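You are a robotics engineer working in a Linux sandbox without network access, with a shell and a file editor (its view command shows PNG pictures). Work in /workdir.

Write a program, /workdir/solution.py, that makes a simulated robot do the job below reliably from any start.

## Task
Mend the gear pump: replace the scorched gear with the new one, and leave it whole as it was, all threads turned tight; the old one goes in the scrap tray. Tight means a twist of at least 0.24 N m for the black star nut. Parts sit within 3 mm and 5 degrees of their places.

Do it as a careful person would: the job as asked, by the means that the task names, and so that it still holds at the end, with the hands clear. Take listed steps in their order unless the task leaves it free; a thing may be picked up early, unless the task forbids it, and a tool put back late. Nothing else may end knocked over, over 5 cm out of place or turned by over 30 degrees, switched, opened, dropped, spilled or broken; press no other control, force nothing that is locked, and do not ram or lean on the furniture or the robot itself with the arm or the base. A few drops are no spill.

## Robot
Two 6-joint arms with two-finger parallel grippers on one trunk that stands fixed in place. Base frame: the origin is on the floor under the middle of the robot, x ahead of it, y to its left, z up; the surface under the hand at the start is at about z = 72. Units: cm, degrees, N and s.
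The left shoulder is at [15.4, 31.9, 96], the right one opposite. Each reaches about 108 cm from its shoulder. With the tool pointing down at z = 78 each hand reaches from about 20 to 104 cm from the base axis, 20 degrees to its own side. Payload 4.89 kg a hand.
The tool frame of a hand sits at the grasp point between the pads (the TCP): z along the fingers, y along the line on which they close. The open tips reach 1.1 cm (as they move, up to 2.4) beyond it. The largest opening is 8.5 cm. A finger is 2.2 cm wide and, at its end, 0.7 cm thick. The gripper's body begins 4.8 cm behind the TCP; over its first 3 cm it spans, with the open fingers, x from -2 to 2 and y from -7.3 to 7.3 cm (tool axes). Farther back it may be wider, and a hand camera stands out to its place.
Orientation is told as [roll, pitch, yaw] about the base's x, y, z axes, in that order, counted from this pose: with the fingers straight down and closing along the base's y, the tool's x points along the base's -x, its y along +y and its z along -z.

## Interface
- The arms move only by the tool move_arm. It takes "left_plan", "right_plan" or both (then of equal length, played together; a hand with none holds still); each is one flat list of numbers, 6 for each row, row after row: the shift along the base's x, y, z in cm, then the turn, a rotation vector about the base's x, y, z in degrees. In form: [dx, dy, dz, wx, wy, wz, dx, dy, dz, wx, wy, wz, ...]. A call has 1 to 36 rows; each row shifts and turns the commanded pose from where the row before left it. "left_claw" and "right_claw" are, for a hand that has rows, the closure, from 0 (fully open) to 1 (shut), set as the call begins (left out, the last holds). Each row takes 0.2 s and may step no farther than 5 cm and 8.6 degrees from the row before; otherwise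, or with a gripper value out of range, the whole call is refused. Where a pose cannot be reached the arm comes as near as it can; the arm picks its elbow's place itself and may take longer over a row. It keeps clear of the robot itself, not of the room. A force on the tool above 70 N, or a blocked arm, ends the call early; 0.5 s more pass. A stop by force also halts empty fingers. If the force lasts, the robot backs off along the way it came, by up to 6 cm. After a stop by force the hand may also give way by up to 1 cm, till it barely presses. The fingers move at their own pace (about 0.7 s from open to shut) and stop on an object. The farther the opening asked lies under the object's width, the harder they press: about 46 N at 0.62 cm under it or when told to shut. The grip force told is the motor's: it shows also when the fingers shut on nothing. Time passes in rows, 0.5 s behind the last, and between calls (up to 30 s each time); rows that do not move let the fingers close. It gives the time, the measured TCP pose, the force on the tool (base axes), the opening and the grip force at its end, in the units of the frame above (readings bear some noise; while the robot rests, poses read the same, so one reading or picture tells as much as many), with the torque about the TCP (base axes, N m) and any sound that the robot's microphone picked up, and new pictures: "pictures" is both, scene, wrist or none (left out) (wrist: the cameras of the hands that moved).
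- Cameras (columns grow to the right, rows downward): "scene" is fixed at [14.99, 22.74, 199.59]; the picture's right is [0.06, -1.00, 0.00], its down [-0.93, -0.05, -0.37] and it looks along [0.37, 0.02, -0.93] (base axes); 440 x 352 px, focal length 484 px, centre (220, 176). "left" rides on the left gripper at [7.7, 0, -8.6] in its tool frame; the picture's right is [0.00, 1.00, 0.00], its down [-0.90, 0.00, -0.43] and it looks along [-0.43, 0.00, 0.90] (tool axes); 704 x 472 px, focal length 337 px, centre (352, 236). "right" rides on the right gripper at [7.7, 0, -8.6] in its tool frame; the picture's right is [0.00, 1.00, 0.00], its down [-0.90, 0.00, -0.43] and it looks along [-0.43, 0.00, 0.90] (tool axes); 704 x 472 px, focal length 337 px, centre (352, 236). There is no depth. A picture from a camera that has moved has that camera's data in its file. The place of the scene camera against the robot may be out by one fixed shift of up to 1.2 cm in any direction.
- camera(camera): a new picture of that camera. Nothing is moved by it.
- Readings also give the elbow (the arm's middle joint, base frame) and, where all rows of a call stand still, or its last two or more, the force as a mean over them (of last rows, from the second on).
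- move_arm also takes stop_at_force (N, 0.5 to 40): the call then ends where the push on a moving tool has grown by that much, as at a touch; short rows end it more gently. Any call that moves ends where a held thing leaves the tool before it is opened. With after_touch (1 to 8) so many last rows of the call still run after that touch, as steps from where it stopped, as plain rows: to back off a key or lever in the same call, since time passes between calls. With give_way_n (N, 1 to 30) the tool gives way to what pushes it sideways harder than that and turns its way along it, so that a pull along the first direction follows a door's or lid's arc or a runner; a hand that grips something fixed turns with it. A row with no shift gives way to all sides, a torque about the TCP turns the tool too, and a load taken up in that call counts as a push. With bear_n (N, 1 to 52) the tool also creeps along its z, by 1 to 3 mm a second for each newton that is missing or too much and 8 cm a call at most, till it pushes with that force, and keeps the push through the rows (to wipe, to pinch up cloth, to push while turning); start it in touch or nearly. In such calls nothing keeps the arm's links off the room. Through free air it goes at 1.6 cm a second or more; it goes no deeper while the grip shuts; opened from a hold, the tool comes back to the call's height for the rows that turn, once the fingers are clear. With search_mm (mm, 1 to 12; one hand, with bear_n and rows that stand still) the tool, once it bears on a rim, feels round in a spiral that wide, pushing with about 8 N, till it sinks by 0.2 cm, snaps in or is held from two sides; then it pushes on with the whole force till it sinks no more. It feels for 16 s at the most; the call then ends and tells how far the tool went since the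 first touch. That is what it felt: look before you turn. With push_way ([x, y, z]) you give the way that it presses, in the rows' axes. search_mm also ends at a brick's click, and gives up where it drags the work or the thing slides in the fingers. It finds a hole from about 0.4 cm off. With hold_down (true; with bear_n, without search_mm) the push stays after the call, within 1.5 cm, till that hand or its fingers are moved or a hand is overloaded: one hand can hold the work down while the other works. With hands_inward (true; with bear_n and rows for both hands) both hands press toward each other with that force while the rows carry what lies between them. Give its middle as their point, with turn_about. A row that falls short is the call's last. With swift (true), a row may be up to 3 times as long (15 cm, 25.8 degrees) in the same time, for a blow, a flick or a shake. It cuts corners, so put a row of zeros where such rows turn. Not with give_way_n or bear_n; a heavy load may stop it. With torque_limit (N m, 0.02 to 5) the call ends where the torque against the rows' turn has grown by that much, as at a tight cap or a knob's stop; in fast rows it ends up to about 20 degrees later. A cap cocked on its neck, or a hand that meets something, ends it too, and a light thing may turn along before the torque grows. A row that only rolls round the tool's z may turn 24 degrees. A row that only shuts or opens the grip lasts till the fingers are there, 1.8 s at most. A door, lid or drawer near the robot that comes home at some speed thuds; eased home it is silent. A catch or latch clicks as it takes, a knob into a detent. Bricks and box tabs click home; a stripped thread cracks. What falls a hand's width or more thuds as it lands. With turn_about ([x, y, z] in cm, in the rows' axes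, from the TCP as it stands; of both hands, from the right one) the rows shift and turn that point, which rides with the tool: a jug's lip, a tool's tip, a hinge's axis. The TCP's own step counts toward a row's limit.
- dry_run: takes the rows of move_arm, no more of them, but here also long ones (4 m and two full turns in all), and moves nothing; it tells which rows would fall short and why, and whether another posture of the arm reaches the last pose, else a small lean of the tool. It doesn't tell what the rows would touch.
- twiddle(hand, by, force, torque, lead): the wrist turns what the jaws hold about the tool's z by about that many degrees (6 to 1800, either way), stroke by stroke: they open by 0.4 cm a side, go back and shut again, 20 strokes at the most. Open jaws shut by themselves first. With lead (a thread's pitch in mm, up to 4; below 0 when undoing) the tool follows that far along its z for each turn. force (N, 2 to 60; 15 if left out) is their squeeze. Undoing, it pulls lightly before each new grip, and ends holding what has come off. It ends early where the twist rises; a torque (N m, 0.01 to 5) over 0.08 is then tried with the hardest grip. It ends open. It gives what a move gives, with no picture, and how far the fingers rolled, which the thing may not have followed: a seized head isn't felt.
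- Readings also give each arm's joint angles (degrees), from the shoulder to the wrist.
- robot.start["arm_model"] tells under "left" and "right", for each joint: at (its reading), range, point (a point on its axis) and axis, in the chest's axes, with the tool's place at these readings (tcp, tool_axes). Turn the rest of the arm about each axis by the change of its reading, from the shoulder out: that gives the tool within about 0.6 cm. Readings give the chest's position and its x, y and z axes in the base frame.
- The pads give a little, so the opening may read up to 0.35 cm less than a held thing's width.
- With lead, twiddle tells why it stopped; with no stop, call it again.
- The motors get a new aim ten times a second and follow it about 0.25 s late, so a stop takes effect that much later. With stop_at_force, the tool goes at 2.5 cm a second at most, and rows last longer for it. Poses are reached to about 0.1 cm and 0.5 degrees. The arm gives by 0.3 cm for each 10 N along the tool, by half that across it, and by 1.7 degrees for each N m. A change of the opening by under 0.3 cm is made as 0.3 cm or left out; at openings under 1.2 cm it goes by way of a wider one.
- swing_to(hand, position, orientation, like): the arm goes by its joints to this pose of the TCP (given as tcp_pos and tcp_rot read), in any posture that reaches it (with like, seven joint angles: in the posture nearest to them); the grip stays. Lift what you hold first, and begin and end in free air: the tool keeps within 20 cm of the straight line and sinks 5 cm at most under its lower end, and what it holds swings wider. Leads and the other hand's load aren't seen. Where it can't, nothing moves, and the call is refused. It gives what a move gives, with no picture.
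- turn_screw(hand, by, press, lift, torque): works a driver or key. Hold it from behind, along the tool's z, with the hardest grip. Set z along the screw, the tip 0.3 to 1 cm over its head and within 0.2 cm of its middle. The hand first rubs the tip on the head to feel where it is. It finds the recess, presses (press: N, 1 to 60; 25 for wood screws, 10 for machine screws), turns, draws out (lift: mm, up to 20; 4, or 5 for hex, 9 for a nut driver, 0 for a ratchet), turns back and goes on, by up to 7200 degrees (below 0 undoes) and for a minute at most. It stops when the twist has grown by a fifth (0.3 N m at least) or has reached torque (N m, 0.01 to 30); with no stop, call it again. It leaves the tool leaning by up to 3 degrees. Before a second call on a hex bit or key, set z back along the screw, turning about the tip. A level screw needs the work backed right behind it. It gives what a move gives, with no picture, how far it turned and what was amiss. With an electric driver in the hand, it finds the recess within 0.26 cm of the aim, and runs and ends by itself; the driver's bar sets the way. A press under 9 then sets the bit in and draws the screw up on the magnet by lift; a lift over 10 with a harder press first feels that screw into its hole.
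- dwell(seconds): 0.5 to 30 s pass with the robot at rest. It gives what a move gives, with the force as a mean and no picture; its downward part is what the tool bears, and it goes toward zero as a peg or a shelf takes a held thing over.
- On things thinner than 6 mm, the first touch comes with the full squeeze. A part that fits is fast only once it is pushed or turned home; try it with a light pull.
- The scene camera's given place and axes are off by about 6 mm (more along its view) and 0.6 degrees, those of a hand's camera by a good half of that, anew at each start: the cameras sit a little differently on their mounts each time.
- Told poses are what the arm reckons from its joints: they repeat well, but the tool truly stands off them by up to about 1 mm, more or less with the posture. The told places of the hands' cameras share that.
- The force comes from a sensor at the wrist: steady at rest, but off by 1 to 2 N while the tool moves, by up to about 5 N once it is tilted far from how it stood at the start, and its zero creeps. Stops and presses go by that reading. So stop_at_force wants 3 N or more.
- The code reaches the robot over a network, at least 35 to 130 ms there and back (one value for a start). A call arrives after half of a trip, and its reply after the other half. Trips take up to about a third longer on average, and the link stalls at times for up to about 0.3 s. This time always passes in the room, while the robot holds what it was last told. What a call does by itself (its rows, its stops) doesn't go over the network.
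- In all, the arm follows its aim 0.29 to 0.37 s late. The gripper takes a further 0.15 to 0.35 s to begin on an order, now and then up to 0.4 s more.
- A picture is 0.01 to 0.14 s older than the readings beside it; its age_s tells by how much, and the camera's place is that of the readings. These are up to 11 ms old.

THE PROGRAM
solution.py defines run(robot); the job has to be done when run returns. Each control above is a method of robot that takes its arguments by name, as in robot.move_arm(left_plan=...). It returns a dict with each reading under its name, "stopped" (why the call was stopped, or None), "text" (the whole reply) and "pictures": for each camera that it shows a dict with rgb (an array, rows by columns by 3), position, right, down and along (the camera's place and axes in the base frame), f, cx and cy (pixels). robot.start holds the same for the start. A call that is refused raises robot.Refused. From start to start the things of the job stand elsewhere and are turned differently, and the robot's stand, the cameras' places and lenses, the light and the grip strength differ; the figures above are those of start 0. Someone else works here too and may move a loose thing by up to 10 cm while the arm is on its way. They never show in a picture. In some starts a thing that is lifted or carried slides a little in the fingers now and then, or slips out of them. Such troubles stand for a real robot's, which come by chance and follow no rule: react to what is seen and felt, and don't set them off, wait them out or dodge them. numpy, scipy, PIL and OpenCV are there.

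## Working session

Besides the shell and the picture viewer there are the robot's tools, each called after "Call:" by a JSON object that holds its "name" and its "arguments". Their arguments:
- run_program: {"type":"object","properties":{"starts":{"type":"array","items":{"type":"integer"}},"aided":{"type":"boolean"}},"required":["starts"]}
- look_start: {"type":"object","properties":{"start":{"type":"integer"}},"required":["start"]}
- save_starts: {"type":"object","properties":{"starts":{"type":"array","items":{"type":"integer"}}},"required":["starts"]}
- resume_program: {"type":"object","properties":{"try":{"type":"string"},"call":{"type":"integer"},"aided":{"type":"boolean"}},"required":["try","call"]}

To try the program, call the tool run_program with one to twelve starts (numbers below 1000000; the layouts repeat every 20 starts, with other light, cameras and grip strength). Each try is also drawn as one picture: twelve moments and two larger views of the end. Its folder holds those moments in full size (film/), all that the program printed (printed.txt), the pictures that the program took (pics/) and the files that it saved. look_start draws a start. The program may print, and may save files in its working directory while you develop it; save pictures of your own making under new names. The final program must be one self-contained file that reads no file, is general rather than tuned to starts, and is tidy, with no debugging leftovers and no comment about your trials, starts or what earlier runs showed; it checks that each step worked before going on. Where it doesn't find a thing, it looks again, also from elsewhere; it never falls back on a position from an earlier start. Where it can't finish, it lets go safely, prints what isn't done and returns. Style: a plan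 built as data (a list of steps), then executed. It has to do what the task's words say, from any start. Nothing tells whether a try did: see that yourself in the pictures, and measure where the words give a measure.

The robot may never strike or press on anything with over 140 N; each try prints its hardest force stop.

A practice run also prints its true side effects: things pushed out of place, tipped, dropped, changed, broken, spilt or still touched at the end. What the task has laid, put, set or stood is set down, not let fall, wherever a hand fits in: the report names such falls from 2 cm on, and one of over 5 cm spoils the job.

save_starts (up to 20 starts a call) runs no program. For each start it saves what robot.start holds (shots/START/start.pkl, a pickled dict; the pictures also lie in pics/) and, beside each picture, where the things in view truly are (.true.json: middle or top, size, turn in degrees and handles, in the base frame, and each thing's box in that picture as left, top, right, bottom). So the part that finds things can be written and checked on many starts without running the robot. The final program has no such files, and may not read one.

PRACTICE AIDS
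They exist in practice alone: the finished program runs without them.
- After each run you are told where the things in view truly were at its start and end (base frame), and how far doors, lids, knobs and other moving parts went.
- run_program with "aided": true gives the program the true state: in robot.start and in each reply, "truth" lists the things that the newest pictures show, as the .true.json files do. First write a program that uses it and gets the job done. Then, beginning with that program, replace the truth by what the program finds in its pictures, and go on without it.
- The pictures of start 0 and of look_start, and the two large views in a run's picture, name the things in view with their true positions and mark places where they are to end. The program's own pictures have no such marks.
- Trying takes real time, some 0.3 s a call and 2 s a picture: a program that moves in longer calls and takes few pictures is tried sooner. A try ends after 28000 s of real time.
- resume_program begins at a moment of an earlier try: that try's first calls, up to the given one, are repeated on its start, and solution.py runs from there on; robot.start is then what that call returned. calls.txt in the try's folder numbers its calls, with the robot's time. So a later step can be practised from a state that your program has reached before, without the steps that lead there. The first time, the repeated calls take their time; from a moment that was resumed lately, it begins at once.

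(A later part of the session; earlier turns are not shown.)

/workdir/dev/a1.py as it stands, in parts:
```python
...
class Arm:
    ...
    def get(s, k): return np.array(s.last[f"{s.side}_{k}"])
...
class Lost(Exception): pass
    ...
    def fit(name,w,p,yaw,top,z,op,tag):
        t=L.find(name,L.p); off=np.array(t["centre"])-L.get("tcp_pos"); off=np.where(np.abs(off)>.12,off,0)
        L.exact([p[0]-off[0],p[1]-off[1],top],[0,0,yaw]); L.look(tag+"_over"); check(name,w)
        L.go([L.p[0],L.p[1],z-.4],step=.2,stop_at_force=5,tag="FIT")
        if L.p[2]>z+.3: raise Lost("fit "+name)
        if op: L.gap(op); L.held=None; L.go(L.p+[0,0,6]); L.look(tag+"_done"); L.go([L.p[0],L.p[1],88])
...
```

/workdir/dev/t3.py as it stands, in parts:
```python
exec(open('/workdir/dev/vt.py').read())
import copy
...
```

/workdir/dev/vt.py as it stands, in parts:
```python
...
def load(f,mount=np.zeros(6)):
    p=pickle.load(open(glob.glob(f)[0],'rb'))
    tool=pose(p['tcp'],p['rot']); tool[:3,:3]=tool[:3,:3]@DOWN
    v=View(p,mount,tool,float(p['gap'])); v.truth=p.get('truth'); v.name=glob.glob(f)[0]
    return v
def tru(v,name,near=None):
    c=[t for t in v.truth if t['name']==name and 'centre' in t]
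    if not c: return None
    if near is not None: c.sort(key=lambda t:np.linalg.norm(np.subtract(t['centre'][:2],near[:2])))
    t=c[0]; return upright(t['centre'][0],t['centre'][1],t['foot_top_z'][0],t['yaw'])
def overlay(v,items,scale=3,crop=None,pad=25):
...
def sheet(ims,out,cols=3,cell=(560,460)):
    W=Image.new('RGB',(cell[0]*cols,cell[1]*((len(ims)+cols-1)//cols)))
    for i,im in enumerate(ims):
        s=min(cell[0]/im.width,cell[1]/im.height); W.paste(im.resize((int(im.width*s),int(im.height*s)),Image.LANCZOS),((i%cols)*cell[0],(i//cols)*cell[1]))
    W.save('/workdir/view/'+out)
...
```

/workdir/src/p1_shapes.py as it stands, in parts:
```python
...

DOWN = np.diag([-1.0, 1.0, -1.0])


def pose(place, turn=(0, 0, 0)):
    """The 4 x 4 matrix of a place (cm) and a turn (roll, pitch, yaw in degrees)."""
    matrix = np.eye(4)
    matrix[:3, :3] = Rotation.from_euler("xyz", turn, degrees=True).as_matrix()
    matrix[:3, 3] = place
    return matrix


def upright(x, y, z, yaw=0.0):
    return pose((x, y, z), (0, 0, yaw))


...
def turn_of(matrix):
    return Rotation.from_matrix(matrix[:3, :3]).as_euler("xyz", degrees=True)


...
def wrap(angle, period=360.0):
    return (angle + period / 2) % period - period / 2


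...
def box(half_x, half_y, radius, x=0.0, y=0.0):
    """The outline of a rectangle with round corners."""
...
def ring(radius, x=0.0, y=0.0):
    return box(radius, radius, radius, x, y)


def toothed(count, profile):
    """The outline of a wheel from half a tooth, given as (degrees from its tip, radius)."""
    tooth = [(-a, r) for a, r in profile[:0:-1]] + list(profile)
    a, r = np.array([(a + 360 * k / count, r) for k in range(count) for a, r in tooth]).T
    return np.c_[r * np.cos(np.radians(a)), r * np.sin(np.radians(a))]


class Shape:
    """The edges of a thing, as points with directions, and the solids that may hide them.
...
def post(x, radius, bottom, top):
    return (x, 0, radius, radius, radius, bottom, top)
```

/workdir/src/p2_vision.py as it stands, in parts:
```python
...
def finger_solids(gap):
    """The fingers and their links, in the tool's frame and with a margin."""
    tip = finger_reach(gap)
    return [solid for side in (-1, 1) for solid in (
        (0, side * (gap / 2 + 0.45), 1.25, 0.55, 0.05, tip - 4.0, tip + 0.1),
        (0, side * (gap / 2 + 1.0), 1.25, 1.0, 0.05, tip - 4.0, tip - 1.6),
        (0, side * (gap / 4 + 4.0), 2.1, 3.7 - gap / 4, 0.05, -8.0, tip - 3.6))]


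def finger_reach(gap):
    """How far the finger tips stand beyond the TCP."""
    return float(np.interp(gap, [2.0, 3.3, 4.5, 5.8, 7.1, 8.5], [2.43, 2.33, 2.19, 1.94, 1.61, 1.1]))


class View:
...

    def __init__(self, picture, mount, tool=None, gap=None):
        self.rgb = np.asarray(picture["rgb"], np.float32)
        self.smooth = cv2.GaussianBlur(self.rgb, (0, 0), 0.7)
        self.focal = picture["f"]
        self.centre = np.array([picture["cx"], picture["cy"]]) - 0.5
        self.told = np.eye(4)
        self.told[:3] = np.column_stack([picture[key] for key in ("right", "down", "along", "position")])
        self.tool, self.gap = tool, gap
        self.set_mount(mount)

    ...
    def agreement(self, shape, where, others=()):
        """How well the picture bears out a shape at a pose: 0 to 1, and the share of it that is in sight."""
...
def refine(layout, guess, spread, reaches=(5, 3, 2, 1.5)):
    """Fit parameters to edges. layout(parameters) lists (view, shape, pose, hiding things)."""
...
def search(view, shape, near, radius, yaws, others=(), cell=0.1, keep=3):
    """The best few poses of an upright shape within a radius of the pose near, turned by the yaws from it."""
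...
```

View /workdir/view/m1.png

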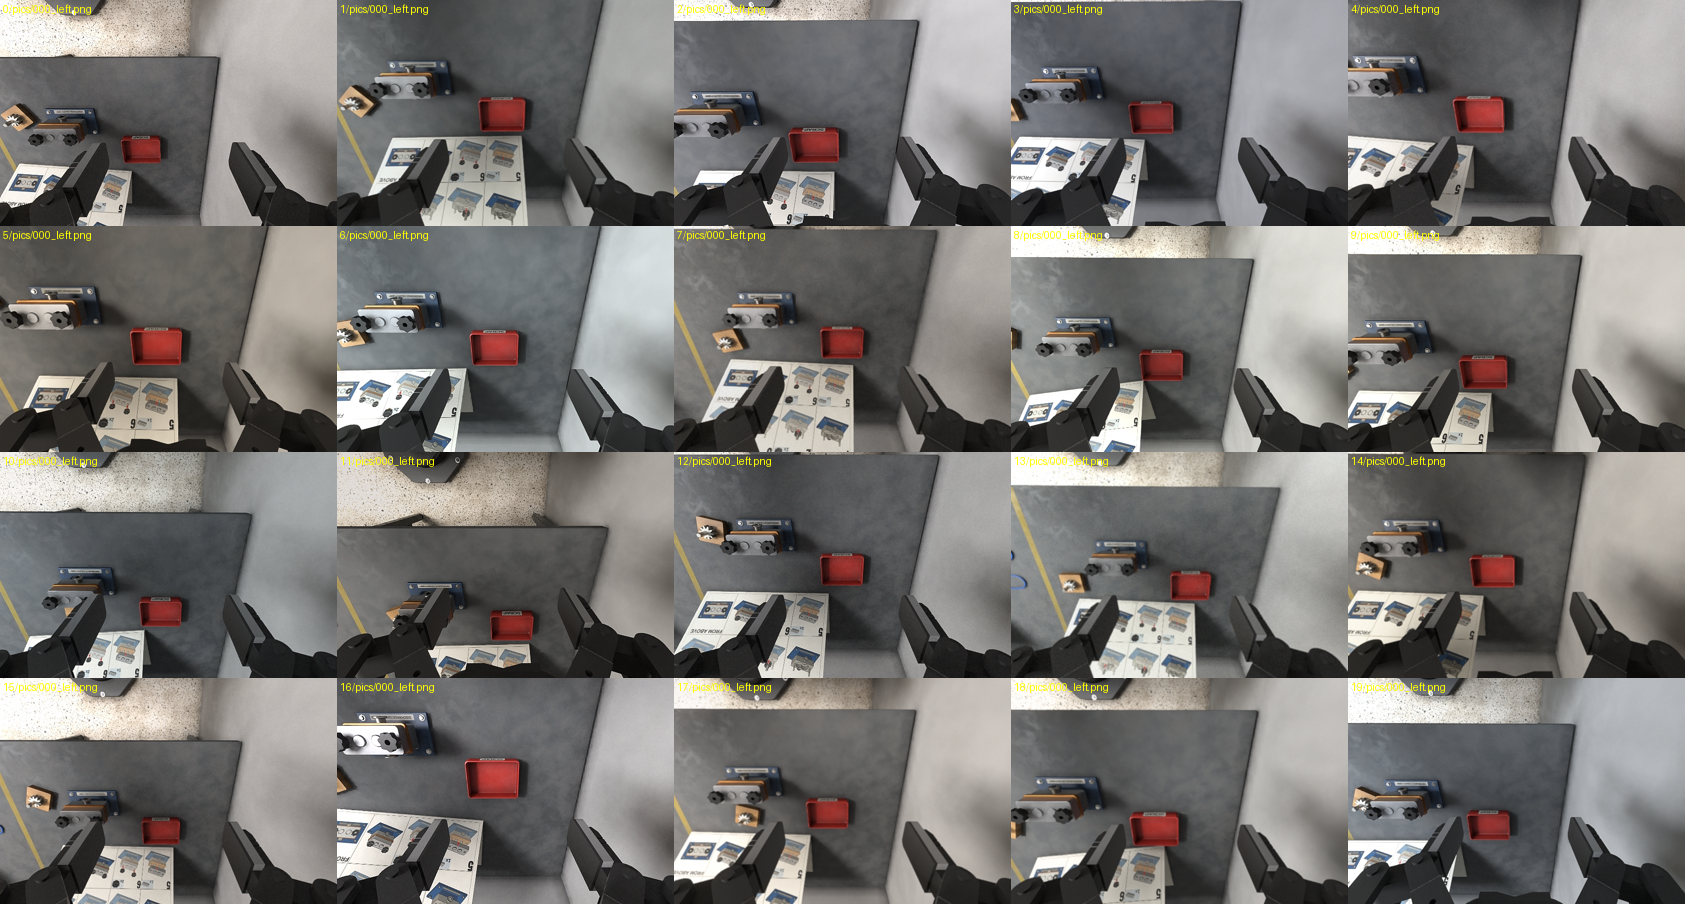

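```bash
cd /workdir && cat > src/p1b_parts.py <<'E'
STUD_X, SHAFT_X = 4.7, 1.625
GEAR_Z, PLATE_Z, COVER_Z, NUT_Z, STUD_Z = 3.8, 6.2, 7.0, 9.2, 10.4  # heights on the pump
SIDES = (-1, 1)

STAR = toothed(7, [(a, 1.54 + 0.135 * np.cos(np.radians(7 * a))) for a in np.linspace(0, 180 / 7, 7)])
COG = toothed(10, [(0, 1.865), (2.2, 1.865), (7.05, 1.65), (9.7, 1.43), (11.4, 1.205), (18, 1.205)])
POCKET = np.array([(SHAFT_X + 2.0 * np.cos(a), 2.0 * np.sin(a)) for a in np.radians(np.linspace(-144, 144, 60))])
BASE_LINES = [(box(7.7, 4.75, 0.15), 0.8), (box(4.81, 0.61, 0.02, 0, -3.8), 0.8),
              *[(ring(0.635, a * 6.6, b * 3.7), 0.85) for a in SIDES for b in SIDES]]
BODY = [(0, 0, 4.3, 2.2, 0.1, 0.8, 2.4), (0, 0, 5.8, 2.6, 0.6, 2.4, PLATE_Z), (0, 0, 1.3, 4.2, 0.2, 3.4, 5.8)]
STUDS = [post(side * STUD_X, 0.5, PLATE_Z, STUD_Z) for side in SIDES]
SHAFTS = [post(side * SHAFT_X, 0.65, PLATE_Z, 8.8) for side in SIDES]
LIDS = [(0, 0, 6.0, 2.9, 0.6, PLATE_Z, COVER_Z), (0, 0, 5.8, 2.6, 0.6, COVER_Z, NUT_Z)]

WHOLE_PUMP = Shape(
    [*BASE_LINES, (box(5.79, 2.585, 0.6), NUT_Z), *[(ring(0.95, side * SHAFT_X), 9.6) for side in SIDES],
     *[(ring(0.44, side * STUD_X), 11.3) for side in SIDES]],
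    [*BODY, *LIDS, *[post(side * STUD_X, 1.7, 10.0, 11.25) for side in SIDES]], 360)
OPEN_PUMP = Shape([*BASE_LINES, (box(5.8, 2.6, 0.6), PLATE_Z), (np.vstack([POCKET, -POCKET]), PLATE_Z)],
                  [*BODY, *STUDS, *SHAFTS], 360)
NUT = Shape([(STAR, 2.1), (ring(0.44), 2.1)], [post(0, 1.45, 0.8, 2.05)], 360 / 7, 0.08)
COVER = Shape([(box(5.79, 2.585, 0.6), 2.2), *[(ring(0.95, side * SHAFT_X), 2.6) for side in SIDES],
               *[(ring(0.51, side * STUD_X), 2.2) for side in SIDES]],
              [(0, 0, 5.8, 2.6, 0.6, 0, 2.2), *[post(side * SHAFT_X, 1.0, 2.2, 2.5) for side in SIDES]], 180)
PLATE = Shape([(box(5.99, 2.875, 0.6), 0.8), *[(ring(0.7, side * SHAFT_X), 0.8) for side in SIDES],
               *[(ring(0.51, side * STUD_X), 0.8) for side in SIDES]], [(0, 0, 6.0, 2.9, 0.6, 0, 0.8)], 180)
GEAR = Shape([(COG, 2.4), (ring(0.52), 5.0), (ring(0.52), 5.0)], [post(0, 1.2, 0.8, 2.35), post(0, 0.62, 2.4, 4.9)], 36, 0.08)
HOLDER = Shape([(box(3.5, 3.5, 0.5), 1.8)], [(0, 0, 3.5, 3.5, 0.5, 0, 1.8), post(0, 1.9, 1.8, 3.4), post(0, 0.6, 3.4, 6)], 90)
TRAY = Shape([(box(6.5, 5.0, 0.8), 3.0)], [], 180, 0.25)

E
cat >> src/p2_vision.py <<'E'

def locate(view, shape, near, radius, turn=180.0, others=(), cell=0.1):
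    """Find an upright shape within a radius (cm) and a turn (degrees) of a pose: its pose and the agreement."""
    turn = min(turn, shape.period / 2)
    size = np.linalg.norm(shape.points[:, :2], axis=1).max()
    yaws = np.linspace(-turn, turn, 2 * int(np.ceil(np.radians(turn) * size / (2 * cell))) + 1)
    best = (near, 0.0)
    for start in search(view, shape, near, radius, yaws, others, cell):
        x = refine(lambda x: [(view, shape, start @ upright(x[0], x[1], 0, x[2]), others)],
                   (0, 0, 0), (cell, cell, 3), (3, 2, 1.5))
        found = start @ upright(x[0], x[1], 0, x[2])
        score, share = view.agreement(shape, found, others)
        score *= min(1.0, share / 0.4)
        if score > best[1]:
            best = (found, score)
    return best

E
python - <<'E'
import re
s=open('/workdir/src/p2_vision.py').read()
s=s.replace('''    tip = finger_reach(gap)
    return [solid for side in (-1, 1) for solid in (
        (0, side * (gap / 2 + 0.45), 1.25, 0.55, 0.05, tip - 4.0, tip + 0.1),
        (0, side * (gap / 2 + 1.0), 1.25, 1.0, 0.05, tip - 4.0, tip - 1.6),
        (0, side * (gap / 4 + 4.0), 2.1, 3.7 - gap / 4, 0.05, -8.0, tip - 3.6))]''','''    tip = -finger_reach(gap)
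    return [solid for side in SIDES for solid in (
        (0, side * (gap / 2 + 0.42), 1.2, 0.45, 0.05, tip - 0.1, tip + 4.0),
        (0, side * (gap / 2 + 1.0), 1.25, 1.0, 0.05, tip + 1.8, tip + 4.0),
        (0, side * (gap / 4 + 4.0), 2.1, 3.7 - gap / 4, 0.05, tip + 4.0, 8.0))]''').replace("in the tool's frame","in the hand's frame").replace("tool=None","hand=None").replace("self.tool, self.gap = tool, gap","self.hand, self.gap = hand, gap").replace("self.tool","self.hand")
open('/workdir/src/p2_vision.py','w').write(s)
s=open('/workdir/src/p1_shapes.py').read().replace("DOWN = np.diag([-1.0, 1.0, -1.0])\n\n","");open('/workdir/src/p1_shapes.py','w').write(s)
s=open('/workdir/dev/vt.py').read().replace("; tool[:3,:3]=tool[:3,:3]@DOWN","");open('/workdir/dev/vt.py','w').write(s)
E
cat > dev/t4.py <<'E'
exec(open('/workdir/dev/vt.py').read())
SH={'nut':(NUT,'black star nut'),'cover':(COVER,'gear pump cover'),'plate':(PLATE,'bronze wear plate'),'old':(GEAR,'scorched gear'),'new':(GEAR,'new gear')}
rng=np.random.default_rng(0); ims=[]
for s in (1,2,3,4,8,16):
    x=np.load(f'view/mount{s}.npy'); out=[]
    for f in sorted(glob.glob(f'runs/013_start{s}/*.pkl')):
        n=f.split('/')[-1][3:-4]
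        if not n.endswith(('put','hover','around','done')): continue
        S,name=[v for k,v in SH.items() if n.startswith(k)][0]
        v=load(f,x[:6]); T=tru(v,name,v.hand[:3,3])
        if T is None: continue
        near=T@upright(*rng.uniform(-1,1,2),x[8]-72,rng.uniform(-10,10))
        t=time.time(); p,sc=locate(v,S,near,2.0,30); dt=time.time()-t
        e=p[:2,3]-T[:2,3]; ey=wrap(turn_of(p)[2]-turn_of(T)[2],S.period)
        out.append(f'{n}:{e[0]:+.2f},{e[1]:+.2f},{ey:+.0f} s{sc:.2f}'+(' !!!' if np.abs(e).max()>.13 else ''))
        if s==3 and n.endswith(('put','around')) : ims.append(overlay(v,[(S,p)]))
    print(s,' | '.join(out),dt)
sheet(ims,'m1.png',5,(340,380))
E
python dev/t4.py
```

```text
1 nut0_hover:-0.01,-0.02,-13 s0.85 | nut0_around:-0.02,+0.00,-13 s0.83 | nut0_put:+0.05,-0.02,-12 s0.75 | nut1_hover:-0.01,-0.02,-12 s0.82 | nut1_around:-0.02,-0.01,-13 s0.80 | nut1_put:-0.07,+0.02,-13 s0.85 | cover_hover:-0.03,-0.00,-0 s0.86 | cover_around:-0.00,-0.00,+0 s0.80 | cover_put:-0.05,+0.02,-0 s0.90 | plate_hover:+0.01,-0.03,-0 s0.85 | plate_around:-0.00,-0.03,+0 s0.81 | plate_put:-0.03,+0.02,-0 s0.94 | old_hover:+0.01,-0.01,+0 s0.86 | old_around:+0.00,-0.07,+0 s0.77 | old_put:+0.02,+0.01,-0 s0.81 | new_hover:-0.05,-0.03,+1 s0.91 | new_around:-0.04,-0.05,+1 s0.89 | new_done:-0.03,-0.03,+0 s0.93 | plate2_hover:-0.03,+0.05,-0 s0.95 | plate2_around:-0.01,+0.04,-0 s0.86 | plate2_done:+0.01,-0.04,+0 s0.85 | cover2_hover:-0.05,+0.00,-0 s0.94 | cover2_around:-0.02,-0.00,-0 s0.77 | cover2_done:+0.01,-0.01,+0 s0.85 | nutb1_hover:-0.05,-0.00,-13 s0.85 | nutb1_around:-0.08,+0.00,-13 s0.78 | nutb1_done:-0.02,-0.01,-13 s0.86 | nutb0_hover:+0.04,-0.02,-13 s0.74 | nutb0_around:+0.03,-0.01,-13 s0.78 | nutb0_done:+0.02,+0.01,-13 s0.84 0.06622099876403809
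2 nut0_hover:+0.06,-0.02,-13 s0.89 | nut0_around:+0.05,-0.03,-13 s0.87 | nut0_put:+0.01,-0.02,-13 s0.79 | nut1_hover:+0.06,-0.05,-13 s0.89 | nut1_around:+0.05,-0.03,-13 s0.88 | nut1_put:+0.02,+0.01,-13 s0.90 | cover_hover:+0.04,-0.03,-0 s0.90 | cover_around:+0.04,-0.05,-0 s0.83 | cover_put:+0.02,+0.03,-0 s0.92 | plate_hover:+0.04,-0.02,-0 s0.86 | plate_around:+0.05,-0.05,-0 s0.81 | plate_put:+0.05,-0.02,-0 s0.96 | old_hover:+0.04,-0.07,-0 s0.91 | old_around:+0.05,-0.07,-0 s0.80 | old_put:+0.04,-0.01,-0 s0.86 | new_hover:+0.03,-0.01,+0 s0.93 | new_around:+0.03,-0.06,+0 s0.90 0.10380792617797852
3 nut0_hover:+0.05,-0.05,-13 s0.86 | nut0_around:+0.01,-0.02,-13 s0.84 | nut0_put:-0.00,-0.01,-13 s0.74 | nut1_hover:+0.05,-0.02,-13 s0.83 | nut1_around:+0.05,-0.03,-13 s0.85 | nut1_put:+0.05,-0.04,-12 s0.83 | cover_hover:+0.04,-0.06,-0 s0.88 | cover_around:+0.04,-0.04,+0 s0.82 | cover_put:+0.05,-0.04,-0 s0.95 | plate_hover:+0.05,-0.06,-0 s0.84 | plate_around:+0.04,-0.04,+0 s0.82 | plate_put:+0.08,-0.08,+0 s0.96 | old_hover:+0.02,-0.07,+0 s0.88 | old_around:+0.04,-0.10,-0 s0.80 | old_put:+0.08,-0.01,-0 s0.85 | new_hover:+0.03,-0.02,-0 s0.89 | new_around:+0.02,-0.04,-0 s0.90 | new_done:+0.06,-0.06,+0 s0.94 | plate2_hover:+0.06,-0.10,+0 s0.96 | plate2_around:+0.07,-0.10,-0 s0.91 | plate2_done:+0.02,-0.00,-0 s0.83 | cover2_hover:+0.04,-0.03,-0 s0.94 | cover2_around:+0.06,-0.02,+0 s0.80 | cover2_done:+0.10,-0.11,-0 s0.87 | nutb1_hover:+0.05,-0.03,-13 s0.84 | nutb1_around:+0.01,-0.03,-13 s0.81 | nutb1_done:+0.01,-0.04,-12 s0.84 | nutb0_hover:+0.01,-0.03,-13 s0.73 | nutb0_around:-0.02,-0.02,-13 s0.81 | nutb0_done:+0.02,-0.05,-13 s0.86 0.06710290908813477
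4 nut0_hover:+0.02,-0.05,-13 s0.86 | nut0_around:-0.00,-0.03,-13 s0.83 | nut0_put:+0.04,-0.02,-14 s0.81 | nut1_hover:-0.01,-0.02,-13 s0.80 | nut1_around:+0.01,-0.01,-13 s0.79 | nut1_put:-0.00,-0.03,-13 s0.87 | cover_hover:-0.01,-0.02,-0 s0.85 | cover_around:-0.02,-0.02,-0 s0.79 | cover_put:+0.05,+0.02,-0 s0.90 | plate_hover:-0.00,-0.02,-1 s0.84 | plate_around:-0.00,-0.04,-0 s0.82 | plate_put:-0.05,-0.07,-1 s0.96 | old_hover:-0.02,-0.05,-0 s0.85 | old_around:-0.02,-0.04,-0 s0.80 | old_put:-0.07,-0.06,-1 s0.83 | new_hover:-0.04,+0.00,-0 s0.91 | new_around:-0.01,-0.02,-0 s0.89 0.10276269912719727
8 nut0_hover:+0.02,-0.05,-13 s0.87 | nut0_around:+0.00,-0.05,-13 s0.85 | nut0_put:+0.00,-0.11,-14 s0.80 | nut1_hover:+0.02,-0.07,-13 s0.84 | nut1_around:+0.03,-0.05,-13 s0.85 | nut1_put:+0.04,-0.03,-13 s0.89 | cover_hover:+0.00,-0.05,-0 s0.88 | cover_around:+0.01,-0.05,-0 s0.81 | cover_put:-0.01,-0.03,-0 s0.94 | plate_hover:+0.02,-0.09,-0 s0.84 | plate_around:-0.01,-0.04,-0 s0.78 | plate_put:+0.03,-0.00,-0 s0.95 | old_hover:-0.01,-0.07,-0 s0.89 | old_around:+0.01,-0.09,-0 s0.79 | old_put:+0.03,-0.07,-0 s0.86 | new_hover:-0.02,-0.10,-0 s0.88 | new_around:-0.01,-0.11,-1 s0.88 0.1081533432006836
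16 nut0_hover:+0.02,-0.02,-13 s0.91 | nut0_around:-0.01,-0.01,-13 s0.87 | nut0_put:-0.01,-0.01,-13 s0.86 | nut1_hover:+0.00,-0.02,-12 s0.89 | nut1_around:+0.00,-0.02,-13 s0.88 | nut1_put:-0.05,+0.01,-13 s0.88 | cover_hover:-0.01,-0.03,+0 s0.88 | cover_around:-0.00,-0.06,+0 s0.80 | cover_put:-0.01,-0.00,-0 s0.95 | plate_hover:+0.04,-0.04,-0 s0.87 | plate_around:+0.02,-0.07,-0 s0.73 | plate_put:+0.06,-0.01,+0 s0.97 | old_hover:+0.02,-0.02,-0 s0.92 | old_around:+0.02,-0.05,+0 s0.93 0.10819530487060547
```

View /workdir/view/m1.png

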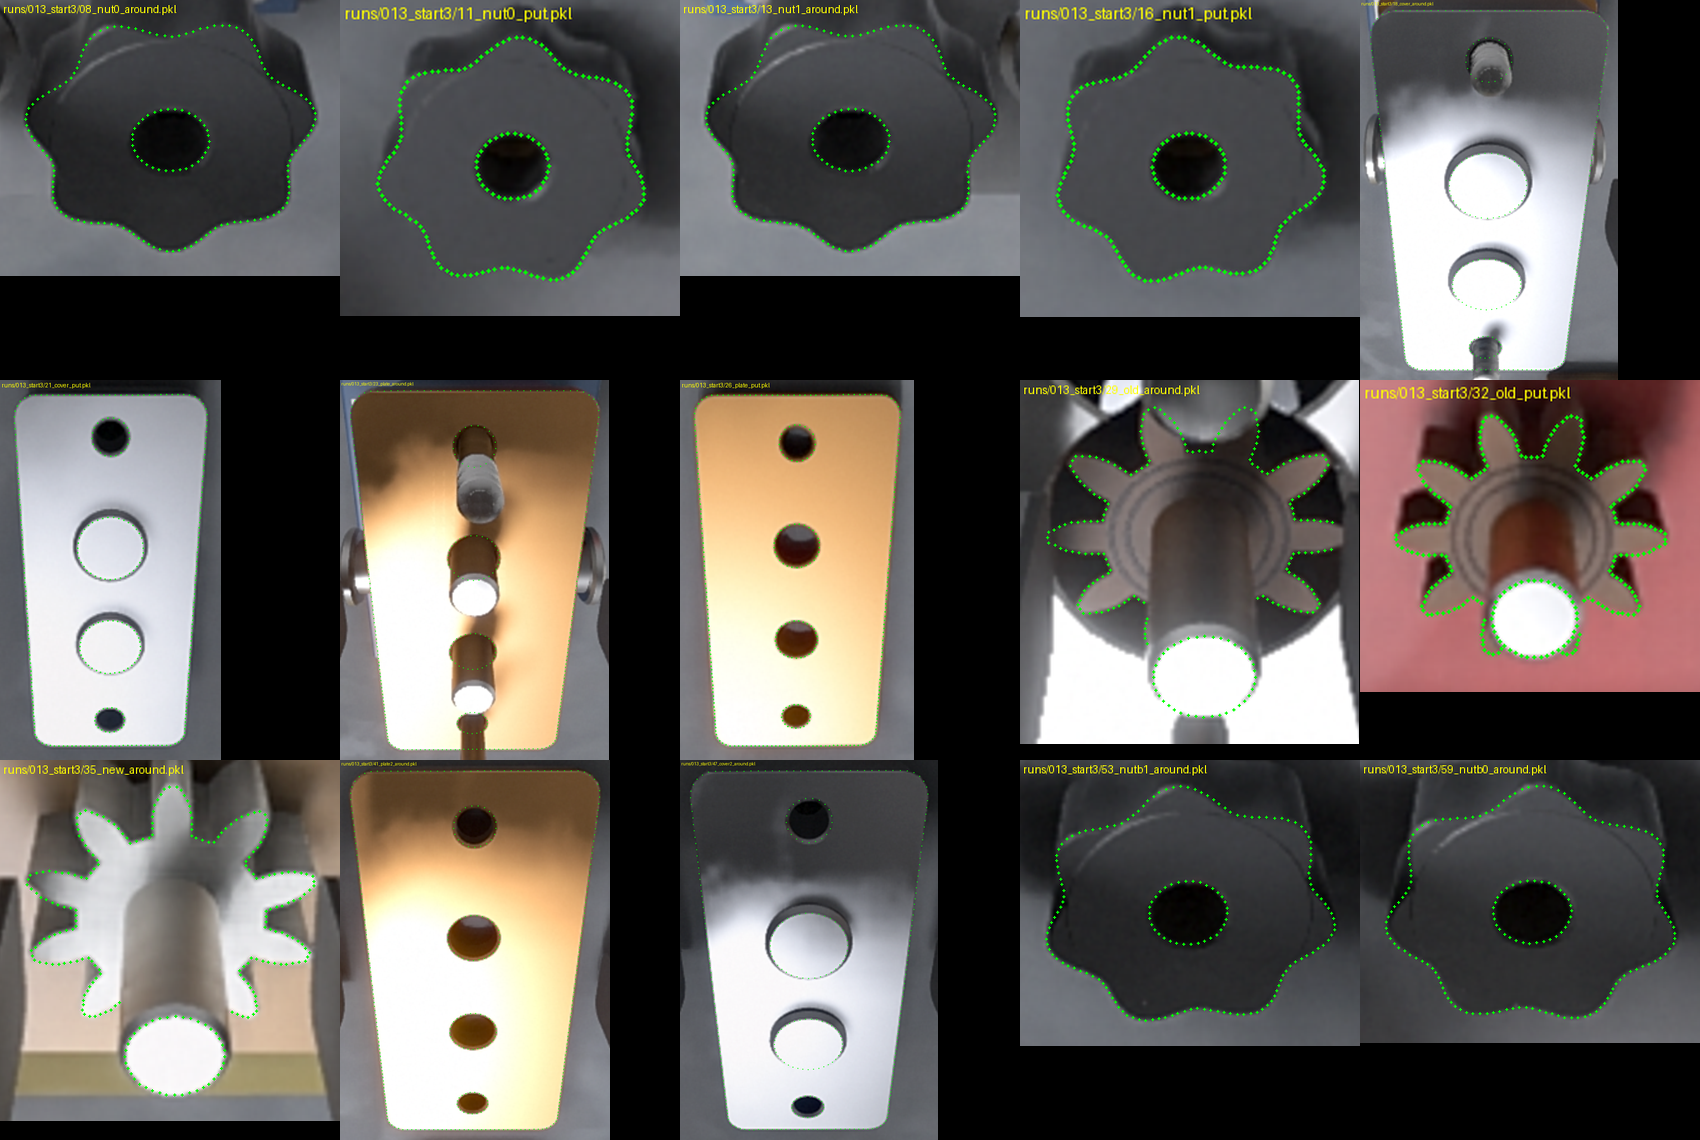

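```bash
cd /workdir && cat >> src/p2_vision.py <<'E'

def locate_in_hand(view, shape, expected):
    """The pose of the held thing in the hand's frame, and the agreement. It may have slid or tipped between the pads."""
    pads = upright(0, 0, -1.7)
    spins = 0.3 if shape.period == 180 else 5.0

    def shifted(start, x):
        return pads @ pose(x[:3], (x[3], x[4], 0)) @ np.linalg.inv(pads) @ start @ upright(0, 0, 0, x[5])

    def settle(start):
        for spread in ((0.2, 0.05, 0.2, 0.3, 3, spins), (0.1, 0.03, 0.1, 0.2, 2, spins)):
            start = shifted(start, refine(lambda x, start=start: [(view, shape, view.hand @ shifted(start, x), ())],
                                          np.zeros(6), spread, (4, 3, 2, 1.5)))
        return start, view.agreement(shape, view.hand @ start)[0]

    best = settle(expected)
    for slide, tip in [(0, 0), (-0.4, 0), (0, 6), (0, -6), (-0.4, 6), (-0.4, -6), (0, 14), (0, -14), (0.4, 0),
                       (-0.8, 0), (-0.4, 14), (-0.4, -14), (0, 24), (0, -24)]:
        if best[1] > 0.72 and (slide, tip) != (0, 0):
            break
        near = view.hand @ shifted(expected, (0, 0, slide, 0, tip, 0))
        found, _ = locate(view, shape, near, 1.2, 1 if shape.period == 180 else 180, cell=0.06)
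        best = max(best, settle(np.linalg.inv(view.hand) @ found), key=lambda fit: fit[1])
    return best

E
cat > dev/t5.py <<'E'
exec(open('/workdir/dev/vt.py').read())
SH={'nut':(NUT,'black star nut'),'cover':(COVER,'gear pump cover'),'plate':(PLATE,'bronze wear plate'),'old':(GEAR,'scorched gear'),'new':(GEAR,'new gear')}
rng=np.random.default_rng(0); ims=[]
for s in (1,2,3,4,8,16):
    x=np.load(f'view/mount{s}.npy'); out=[]
    for f in sorted(glob.glob(f'runs/013_start{s}/*.pkl')):
        n=f.split('/')[-1][3:-4]
        if not n.endswith(('_carried','_over')): continue
        S,name=[v for k,v in SH.items() if n.startswith(k)][0]
        v=load(f,x[:6]); T=tru(v,name,v.hand[:3,3])
        if T is None: continue
        T=np.linalg.inv(v.hand)@upright(x[6]-round(x[6]*2)/2,x[7]-round(x[7]*2)/2,x[8]-72)@T
        if S is NUT: T=T@upright(0,0,0,-13)
        p,sc=locate_in_hand(v,S,T)
        near=upright(0,0,-1.7)@pose((rng.uniform(-.5,.5),0,rng.uniform(-.2,.5)),(0,rng.uniform(-8,8),0))@upright(0,0,1.7)@T
        t=time.time(); p2,sc2=locate_in_hand(v,S,near); dt=time.time()-t
        e=p[:3,3]-T[:3,3]; r=turn_of(p@np.linalg.inv(T)); e2=p2[:3,3]-p[:3,3]
        out.append(f'{n}:{e[0]:+.2f},{e[1]:+.2f},{e[2]:+.2f} p{r[1]:+.1f} y{wrap(r[2],S.period):+.1f} s{sc:.2f}'+(f' !!!{e2} s{sc2:.2f}' if np.abs(e2).max()>.04 else ''))
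        if s in(3,16) : ims.append(overlay(v,[(S,v.hand@p)]))
    print(s,' | '.join(out),dt)
sheet(ims,'m1.png',5,(340,380))
E
python dev/t5.py
```

```text
1 nut0_carried:+0.16,-0.01,-0.17 p-0.3 y+0.4 s0.78 | nut1_carried:-0.02,-0.01,-0.06 p+0.9 y+0.6 s0.77 !!![-0.092 -0.005  0.086] s0.77 | cover_carried:+0.04,-0.01,+0.01 p+0.0 y-0.1 s0.76 !!![ 0.041  0.002 -0.017] s0.75 | plate_carried:+0.03,-0.01,+0.01 p+0.4 y+0.0 s0.78 | old_carried:+0.16,+0.02,-0.13 p-0.2 y-1.3 s0.66 | new_carried:+0.03,+0.01,-0.10 p+0.9 y+0.6 s0.74 !!![-0.041 -0.006  0.041] s0.73 | new_over:+0.02,-0.01,-0.17 p+1.4 y+0.5 s0.73 !!![ 0.162 -0.004 -0.101] s0.69 | plate2_carried:+0.00,+0.05,+0.03 p+0.3 y-0.0 s0.86 | plate2_over:-0.03,-0.02,-0.00 p+0.3 y+0.5 s0.86 | cover2_carried:-0.04,-0.03,-0.08 p+0.0 y+0.1 s0.81 | cover2_over:-0.04,-0.03,+0.01 p+0.0 y+0.1 s0.81 | nutb1_carried:-0.00,+0.03,-0.01 p+0.6 y+0.8 s0.77 | nutb1_over:-0.03,-0.01,-0.00 p+0.8 y-0.2 s0.75 !!![-0.215  0.002  0.191] s0.74 | nutb0_carried:+0.17,+0.04,-0.16 p-0.2 y+0.3 s0.78 | nutb0_over:+0.07,+0.05,-0.11 p-0.4 y+0.1 s0.73 0.16155505180358887
2 nut0_carried:+0.12,-0.03,-0.16 p-0.8 y+0.1 s0.86 | nut1_carried:-0.07,+0.06,+0.05 p+0.9 y+0.7 s0.80 !!![-0.057 -0.001  0.054] s0.80 | cover_carried:+0.00,-0.05,+0.01 p+0.1 y-0.2 s0.82 !!![ 0.044  0.008 -0.038] s0.83 | plate_carried:+0.05,+0.01,+0.00 p+0.3 y-0.1 s0.81 | old_carried:+0.76,+0.02,-0.51 p-3.6 y-5.0 s0.72 !!![-0.27  -0.001  0.114] s0.71 | new_carried:+0.37,-0.07,+0.04 p-4.2 y-0.9 s0.75 !!![-0.032 -0.01   0.077] s0.75 | new_over:+0.29,+0.03,-0.03 p-3.7 y-0.1 s0.75 0.22660493850708008
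3 nut0_carried:+0.08,+0.01,-0.18 p-0.7 y-0.4 s0.81 !!![-0.085 -0.003  0.08 ] s0.79 | nut1_carried:+0.08,+0.05,-0.14 p-0.2 y+0.7 s0.80 !!![-0.173 -0.014  0.163] s0.78 | cover_carried:+0.02,+0.00,-0.02 p-0.2 y-0.0 s0.80 | plate_carried:-0.04,-0.02,+0.01 p-0.0 y+0.1 s0.78 | old_carried:+0.09,-0.01,-0.05 p+0.5 y-0.2 s0.70 !!![ 0.699  0.016 -0.319] s0.71 | new_carried:-0.02,-0.02,-0.03 p+0.3 y+0.2 s0.72 | new_over:-0.06,-0.02,+0.00 p+0.7 y+0.4 s0.75 !!![-0.098 -0.023  0.09 ] s0.74 | plate2_carried:-0.06,+0.05,+0.00 p-0.0 y+0.1 s0.85 !!![ 0.041  0.    -0.007] s0.85 | plate2_over:+0.04,+0.05,+0.04 p-0.0 y+0.1 s0.87 | cover2_carried:+0.02,+0.02,-0.06 p-0.0 y+0.0 s0.81 | cover2_over:+0.04,+0.03,-0.05 p-0.1 y+0.0 s0.82 | nutb1_carried:+0.01,+0.07,-0.10 p-0.1 y+0.8 s0.80 | nutb1_over:+0.05,+0.04,-0.10 p-0.5 y+0.1 s0.78 !!![-0.166 -0.006  0.159] s0.74 | nutb0_carried:+0.09,-0.01,-0.16 p-1.0 y-0.0 s0.82 | nutb0_over:+0.18,-0.03,-0.24 p-0.6 y+0.5 s0.72 1.2287139892578125
4 nut0_carried:+0.04,-0.03,-0.05 p+0.1 y-0.5 s0.83 | nut1_carried:+0.04,-0.03,-0.07 p+0.4 y-0.4 s0.83 !!![-0.056  0.001  0.051] s0.81 | cover_carried:+0.03,-0.00,-0.00 p+0.0 y-0.4 s0.71 | plate_carried:+0.01,+0.06,-0.06 p+0.1 y-0.4 s0.77 !!![ 0.041  0.002 -0.011] s0.76 | old_carried:+0.08,-0.04,-0.03 p+0.2 y-0.6 s0.83 | new_carried:+0.53,+0.02,+0.19 p-11.1 y+0.4 s0.73 !!![ 0.072 -0.001 -0.028] s0.75 | new_over:+0.55,+0.03,+0.29 p-11.2 y+0.3 s0.78 1.161485195159912
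8 nut0_carried:+0.06,+0.02,-0.03 p+0.5 y+0.0 s0.79 | nut1_carried:+0.04,-0.03,+0.00 p+0.5 y-0.0 s0.81 | cover_carried:+0.04,-0.05,-0.03 p+0.0 y-0.3 s0.76 | plate_carried:-0.02,-0.04,+0.01 p-0.0 y-0.1 s0.80 !!![ 0.046  0.003 -0.013] s0.81 | old_carried:-0.02,+0.05,-0.07 p+0.4 y-0.5 s0.72 | new_carried:+1.21,+0.04,+0.08 p-14.9 y+17.0 s0.67 !!![-0.136 -0.006  0.107] s0.68 | new_over:+0.58,-0.06,+0.33 p-11.0 y-0.4 s0.71 !!![-0.048 -0.002  0.031] s0.70 2.65448260307312
16 nut0_carried:-0.05,-0.02,-0.00 p+0.6 y-0.2 s0.83 | nut1_carried:+0.05,+0.01,-0.12 p+0.2 y-0.4 s0.83 | cover_carried:+0.05,+0.07,-0.04 p-0.0 y-0.2 s0.80 | plate_carried:+0.08,+0.03,+0.01 p+0.2 y-0.1 s0.80 0.22656965255737305
```

View /workdir/view/m1.png

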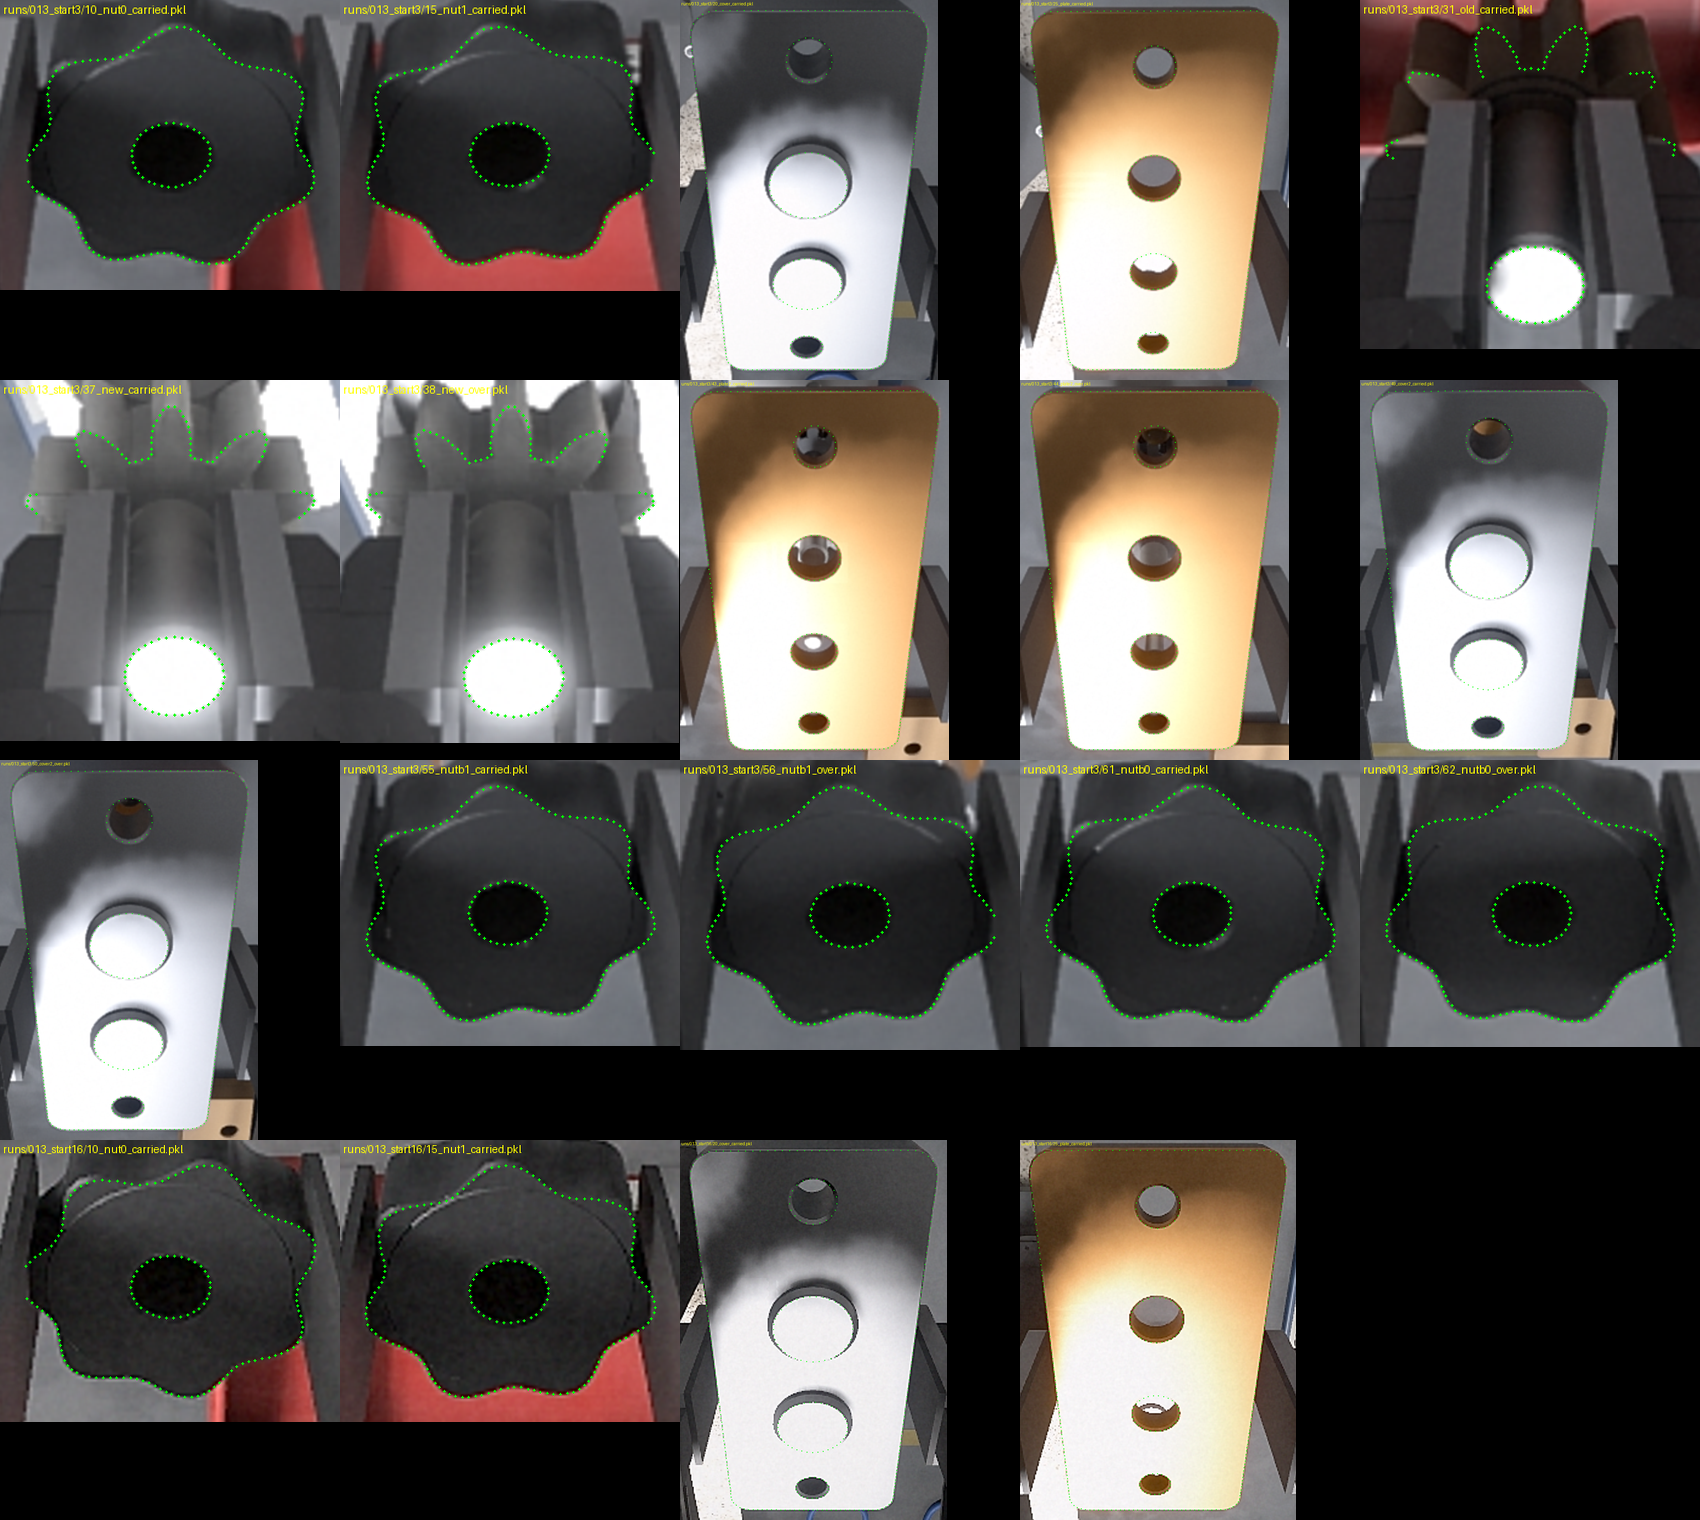

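```bash
cd /workdir && cp solution.py dev/old_solution.py && cat > solution.py <<'E'
import numpy as np
def run(robot):
    p=np.array(robot.start["left_tcp_pos"])
    for q in ([26,37.5,74],[40,30,74]):
        d=np.array(q)-p
        r=robot.dry_run(left_plan=[d[0],d[1],0,0,0,-90,0,0,d[2],0,0,0]); print(r)
    for yaw in (0,-90):
        for x in range(22,40,3):
            s=""
            for y in range(0,60,4):
                d=np.array([x,y,74])-p
                r=robot.dry_run(left_plan=[d[0],d[1],0,0,0,yaw,0,0,d[2],0,0,0]); s+="." if len(r["text"])<ok else "X" if (ok:=ok) else ""
            print(yaw,x,s)
E
sed -i 's/    for yaw in (0,-90):/    ok=len(r["text"])+10\n    for yaw in (0,-90):/; s/s+="." if len(r\["text"\])<ok else "X" if (ok:=ok) else ""/s+="." if len(r["text"])<ok else "X"/' solution.py
python - <<'E'
import json
for s in range(20):
    T=json.load(open(f'/workdir/shots/{s}/pics/000_left.true.json')); T=T if isinstance(T,list) else T.get('things')
    for cam in ('right','scene'):
        U=json.load(open(f'/workdir/shots/{s}/pics/000_{cam}.true.json')); T+= U if isinstance(U,list) else U.get('things')
    g=lambda n:[t for t in T if t['name']==n and 'centre' in t][0]
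    c=g('gear pump cover')['centre']; h=g('wooden gear holder'); l=g('gear pump leaflet')
    print(s,c[:2],'holder',round(h['centre'][0]-c[0],1),round(h['centre'][1]-c[1],1),h['yaw'],'leaflet',round(l['centre'][0]-c[0],1),round(l['centre'][1]-c[1],1),l['yaw'])
E
```

```text
Traceback (most recent call last):
  File "<stdin>", line 7, in <module>
  File "<stdin>", line 6, in <lambda>
IndexError: list index out of range
```

Call:
{"name": "run_program", "arguments": {"starts": [4]}}

```text
start 4: the program ran to its end; ended at 15 s after 182 calls; force stops 0; side effects: none; picture: runs/014_start4/film.png
truly, at the start (base frame, cm): new gear middle [38.9, 0.8, 75.5], turned -91.0 degrees; bronze wear plate middle [39.5, 15.0, 78.6], turned -90.0 degrees; gear pump cover middle [39.5, 15.0, 80.3], turned -90.0 degrees; black star nut middle [39.5, 19.7, 82.3], turned -90.0 degrees; black star nut middle [39.5, 10.3, 82.3], turned -90.0 degrees; scrap top [50.0, 37.0, 72.4], turned -90.0 degrees; gear pump leaflet middle [69.2, 11.6, 85.3], turned -96.0 degrees; wooden gear holder middle [38.9, 0.8, 72.9], turned -91.0 degrees; scrap tray middle [50.0, 37.0, 73.5], turned -90.0 degrees; thin blue hose middle [49.9, -27.7, 72.4]
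truly, at the end (base frame, cm): new gear middle [38.9, 0.8, 75.5], turned -91.0 degrees; bronze wear plate middle [39.5, 15.0, 78.6], turned -90.0 degrees; gear pump cover middle [39.5, 15.0, 80.3], turned -90.0 degrees; black star nut middle [39.5, 19.7, 82.3], turned -90.0 degrees; black star nut middle [39.5, 10.3, 82.3], turned -90.0 degrees; scrap top [50.0, 37.0, 72.4], turned -90.0 degrees; gear pump leaflet middle [69.2, 11.6, 85.3], turned -96.0 degrees; wooden gear holder middle [38.9, 0.8, 72.9], turned -91.0 degrees; scrap tray middle [50.0, 37.0, 73.5], turned -90.0 degrees; thin blue hose middle [49.9, -27.7, 72.4]
{'stopped': None, 'text': "left hand would fall short: row 2 (row 2: the arm would meet the robot's body; short by 19.5 cm and 0.0 degrees; another posture of the arm reaches the last pose)", 'left hand would fall short': "row 2 (row 2: the arm would meet the robot's body; short by 19.5 cm and 0.0 degrees; another posture of the arm reaches the last pose)", 'pictures': {}}
{'stopped': None, 'text': 'every row is in reach', 'every row is in reach': '', 'pictures': {}}
0 22 .....XXXXXXXXXX
0 25 ......XXXXXXXXX
0 28 .......XXXXXXXX
0 31 ........XXXXXX.
0 34 ..........XX...
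0 37 ...............
-90 22 XXXXXXXXXXXXXXX
-90 25 ......XXXXXXXXX
-90 28 .......XXXXXXXX
-90 31 ........XXXXXX.
-90 34 ...............
-90 37 ...............
```

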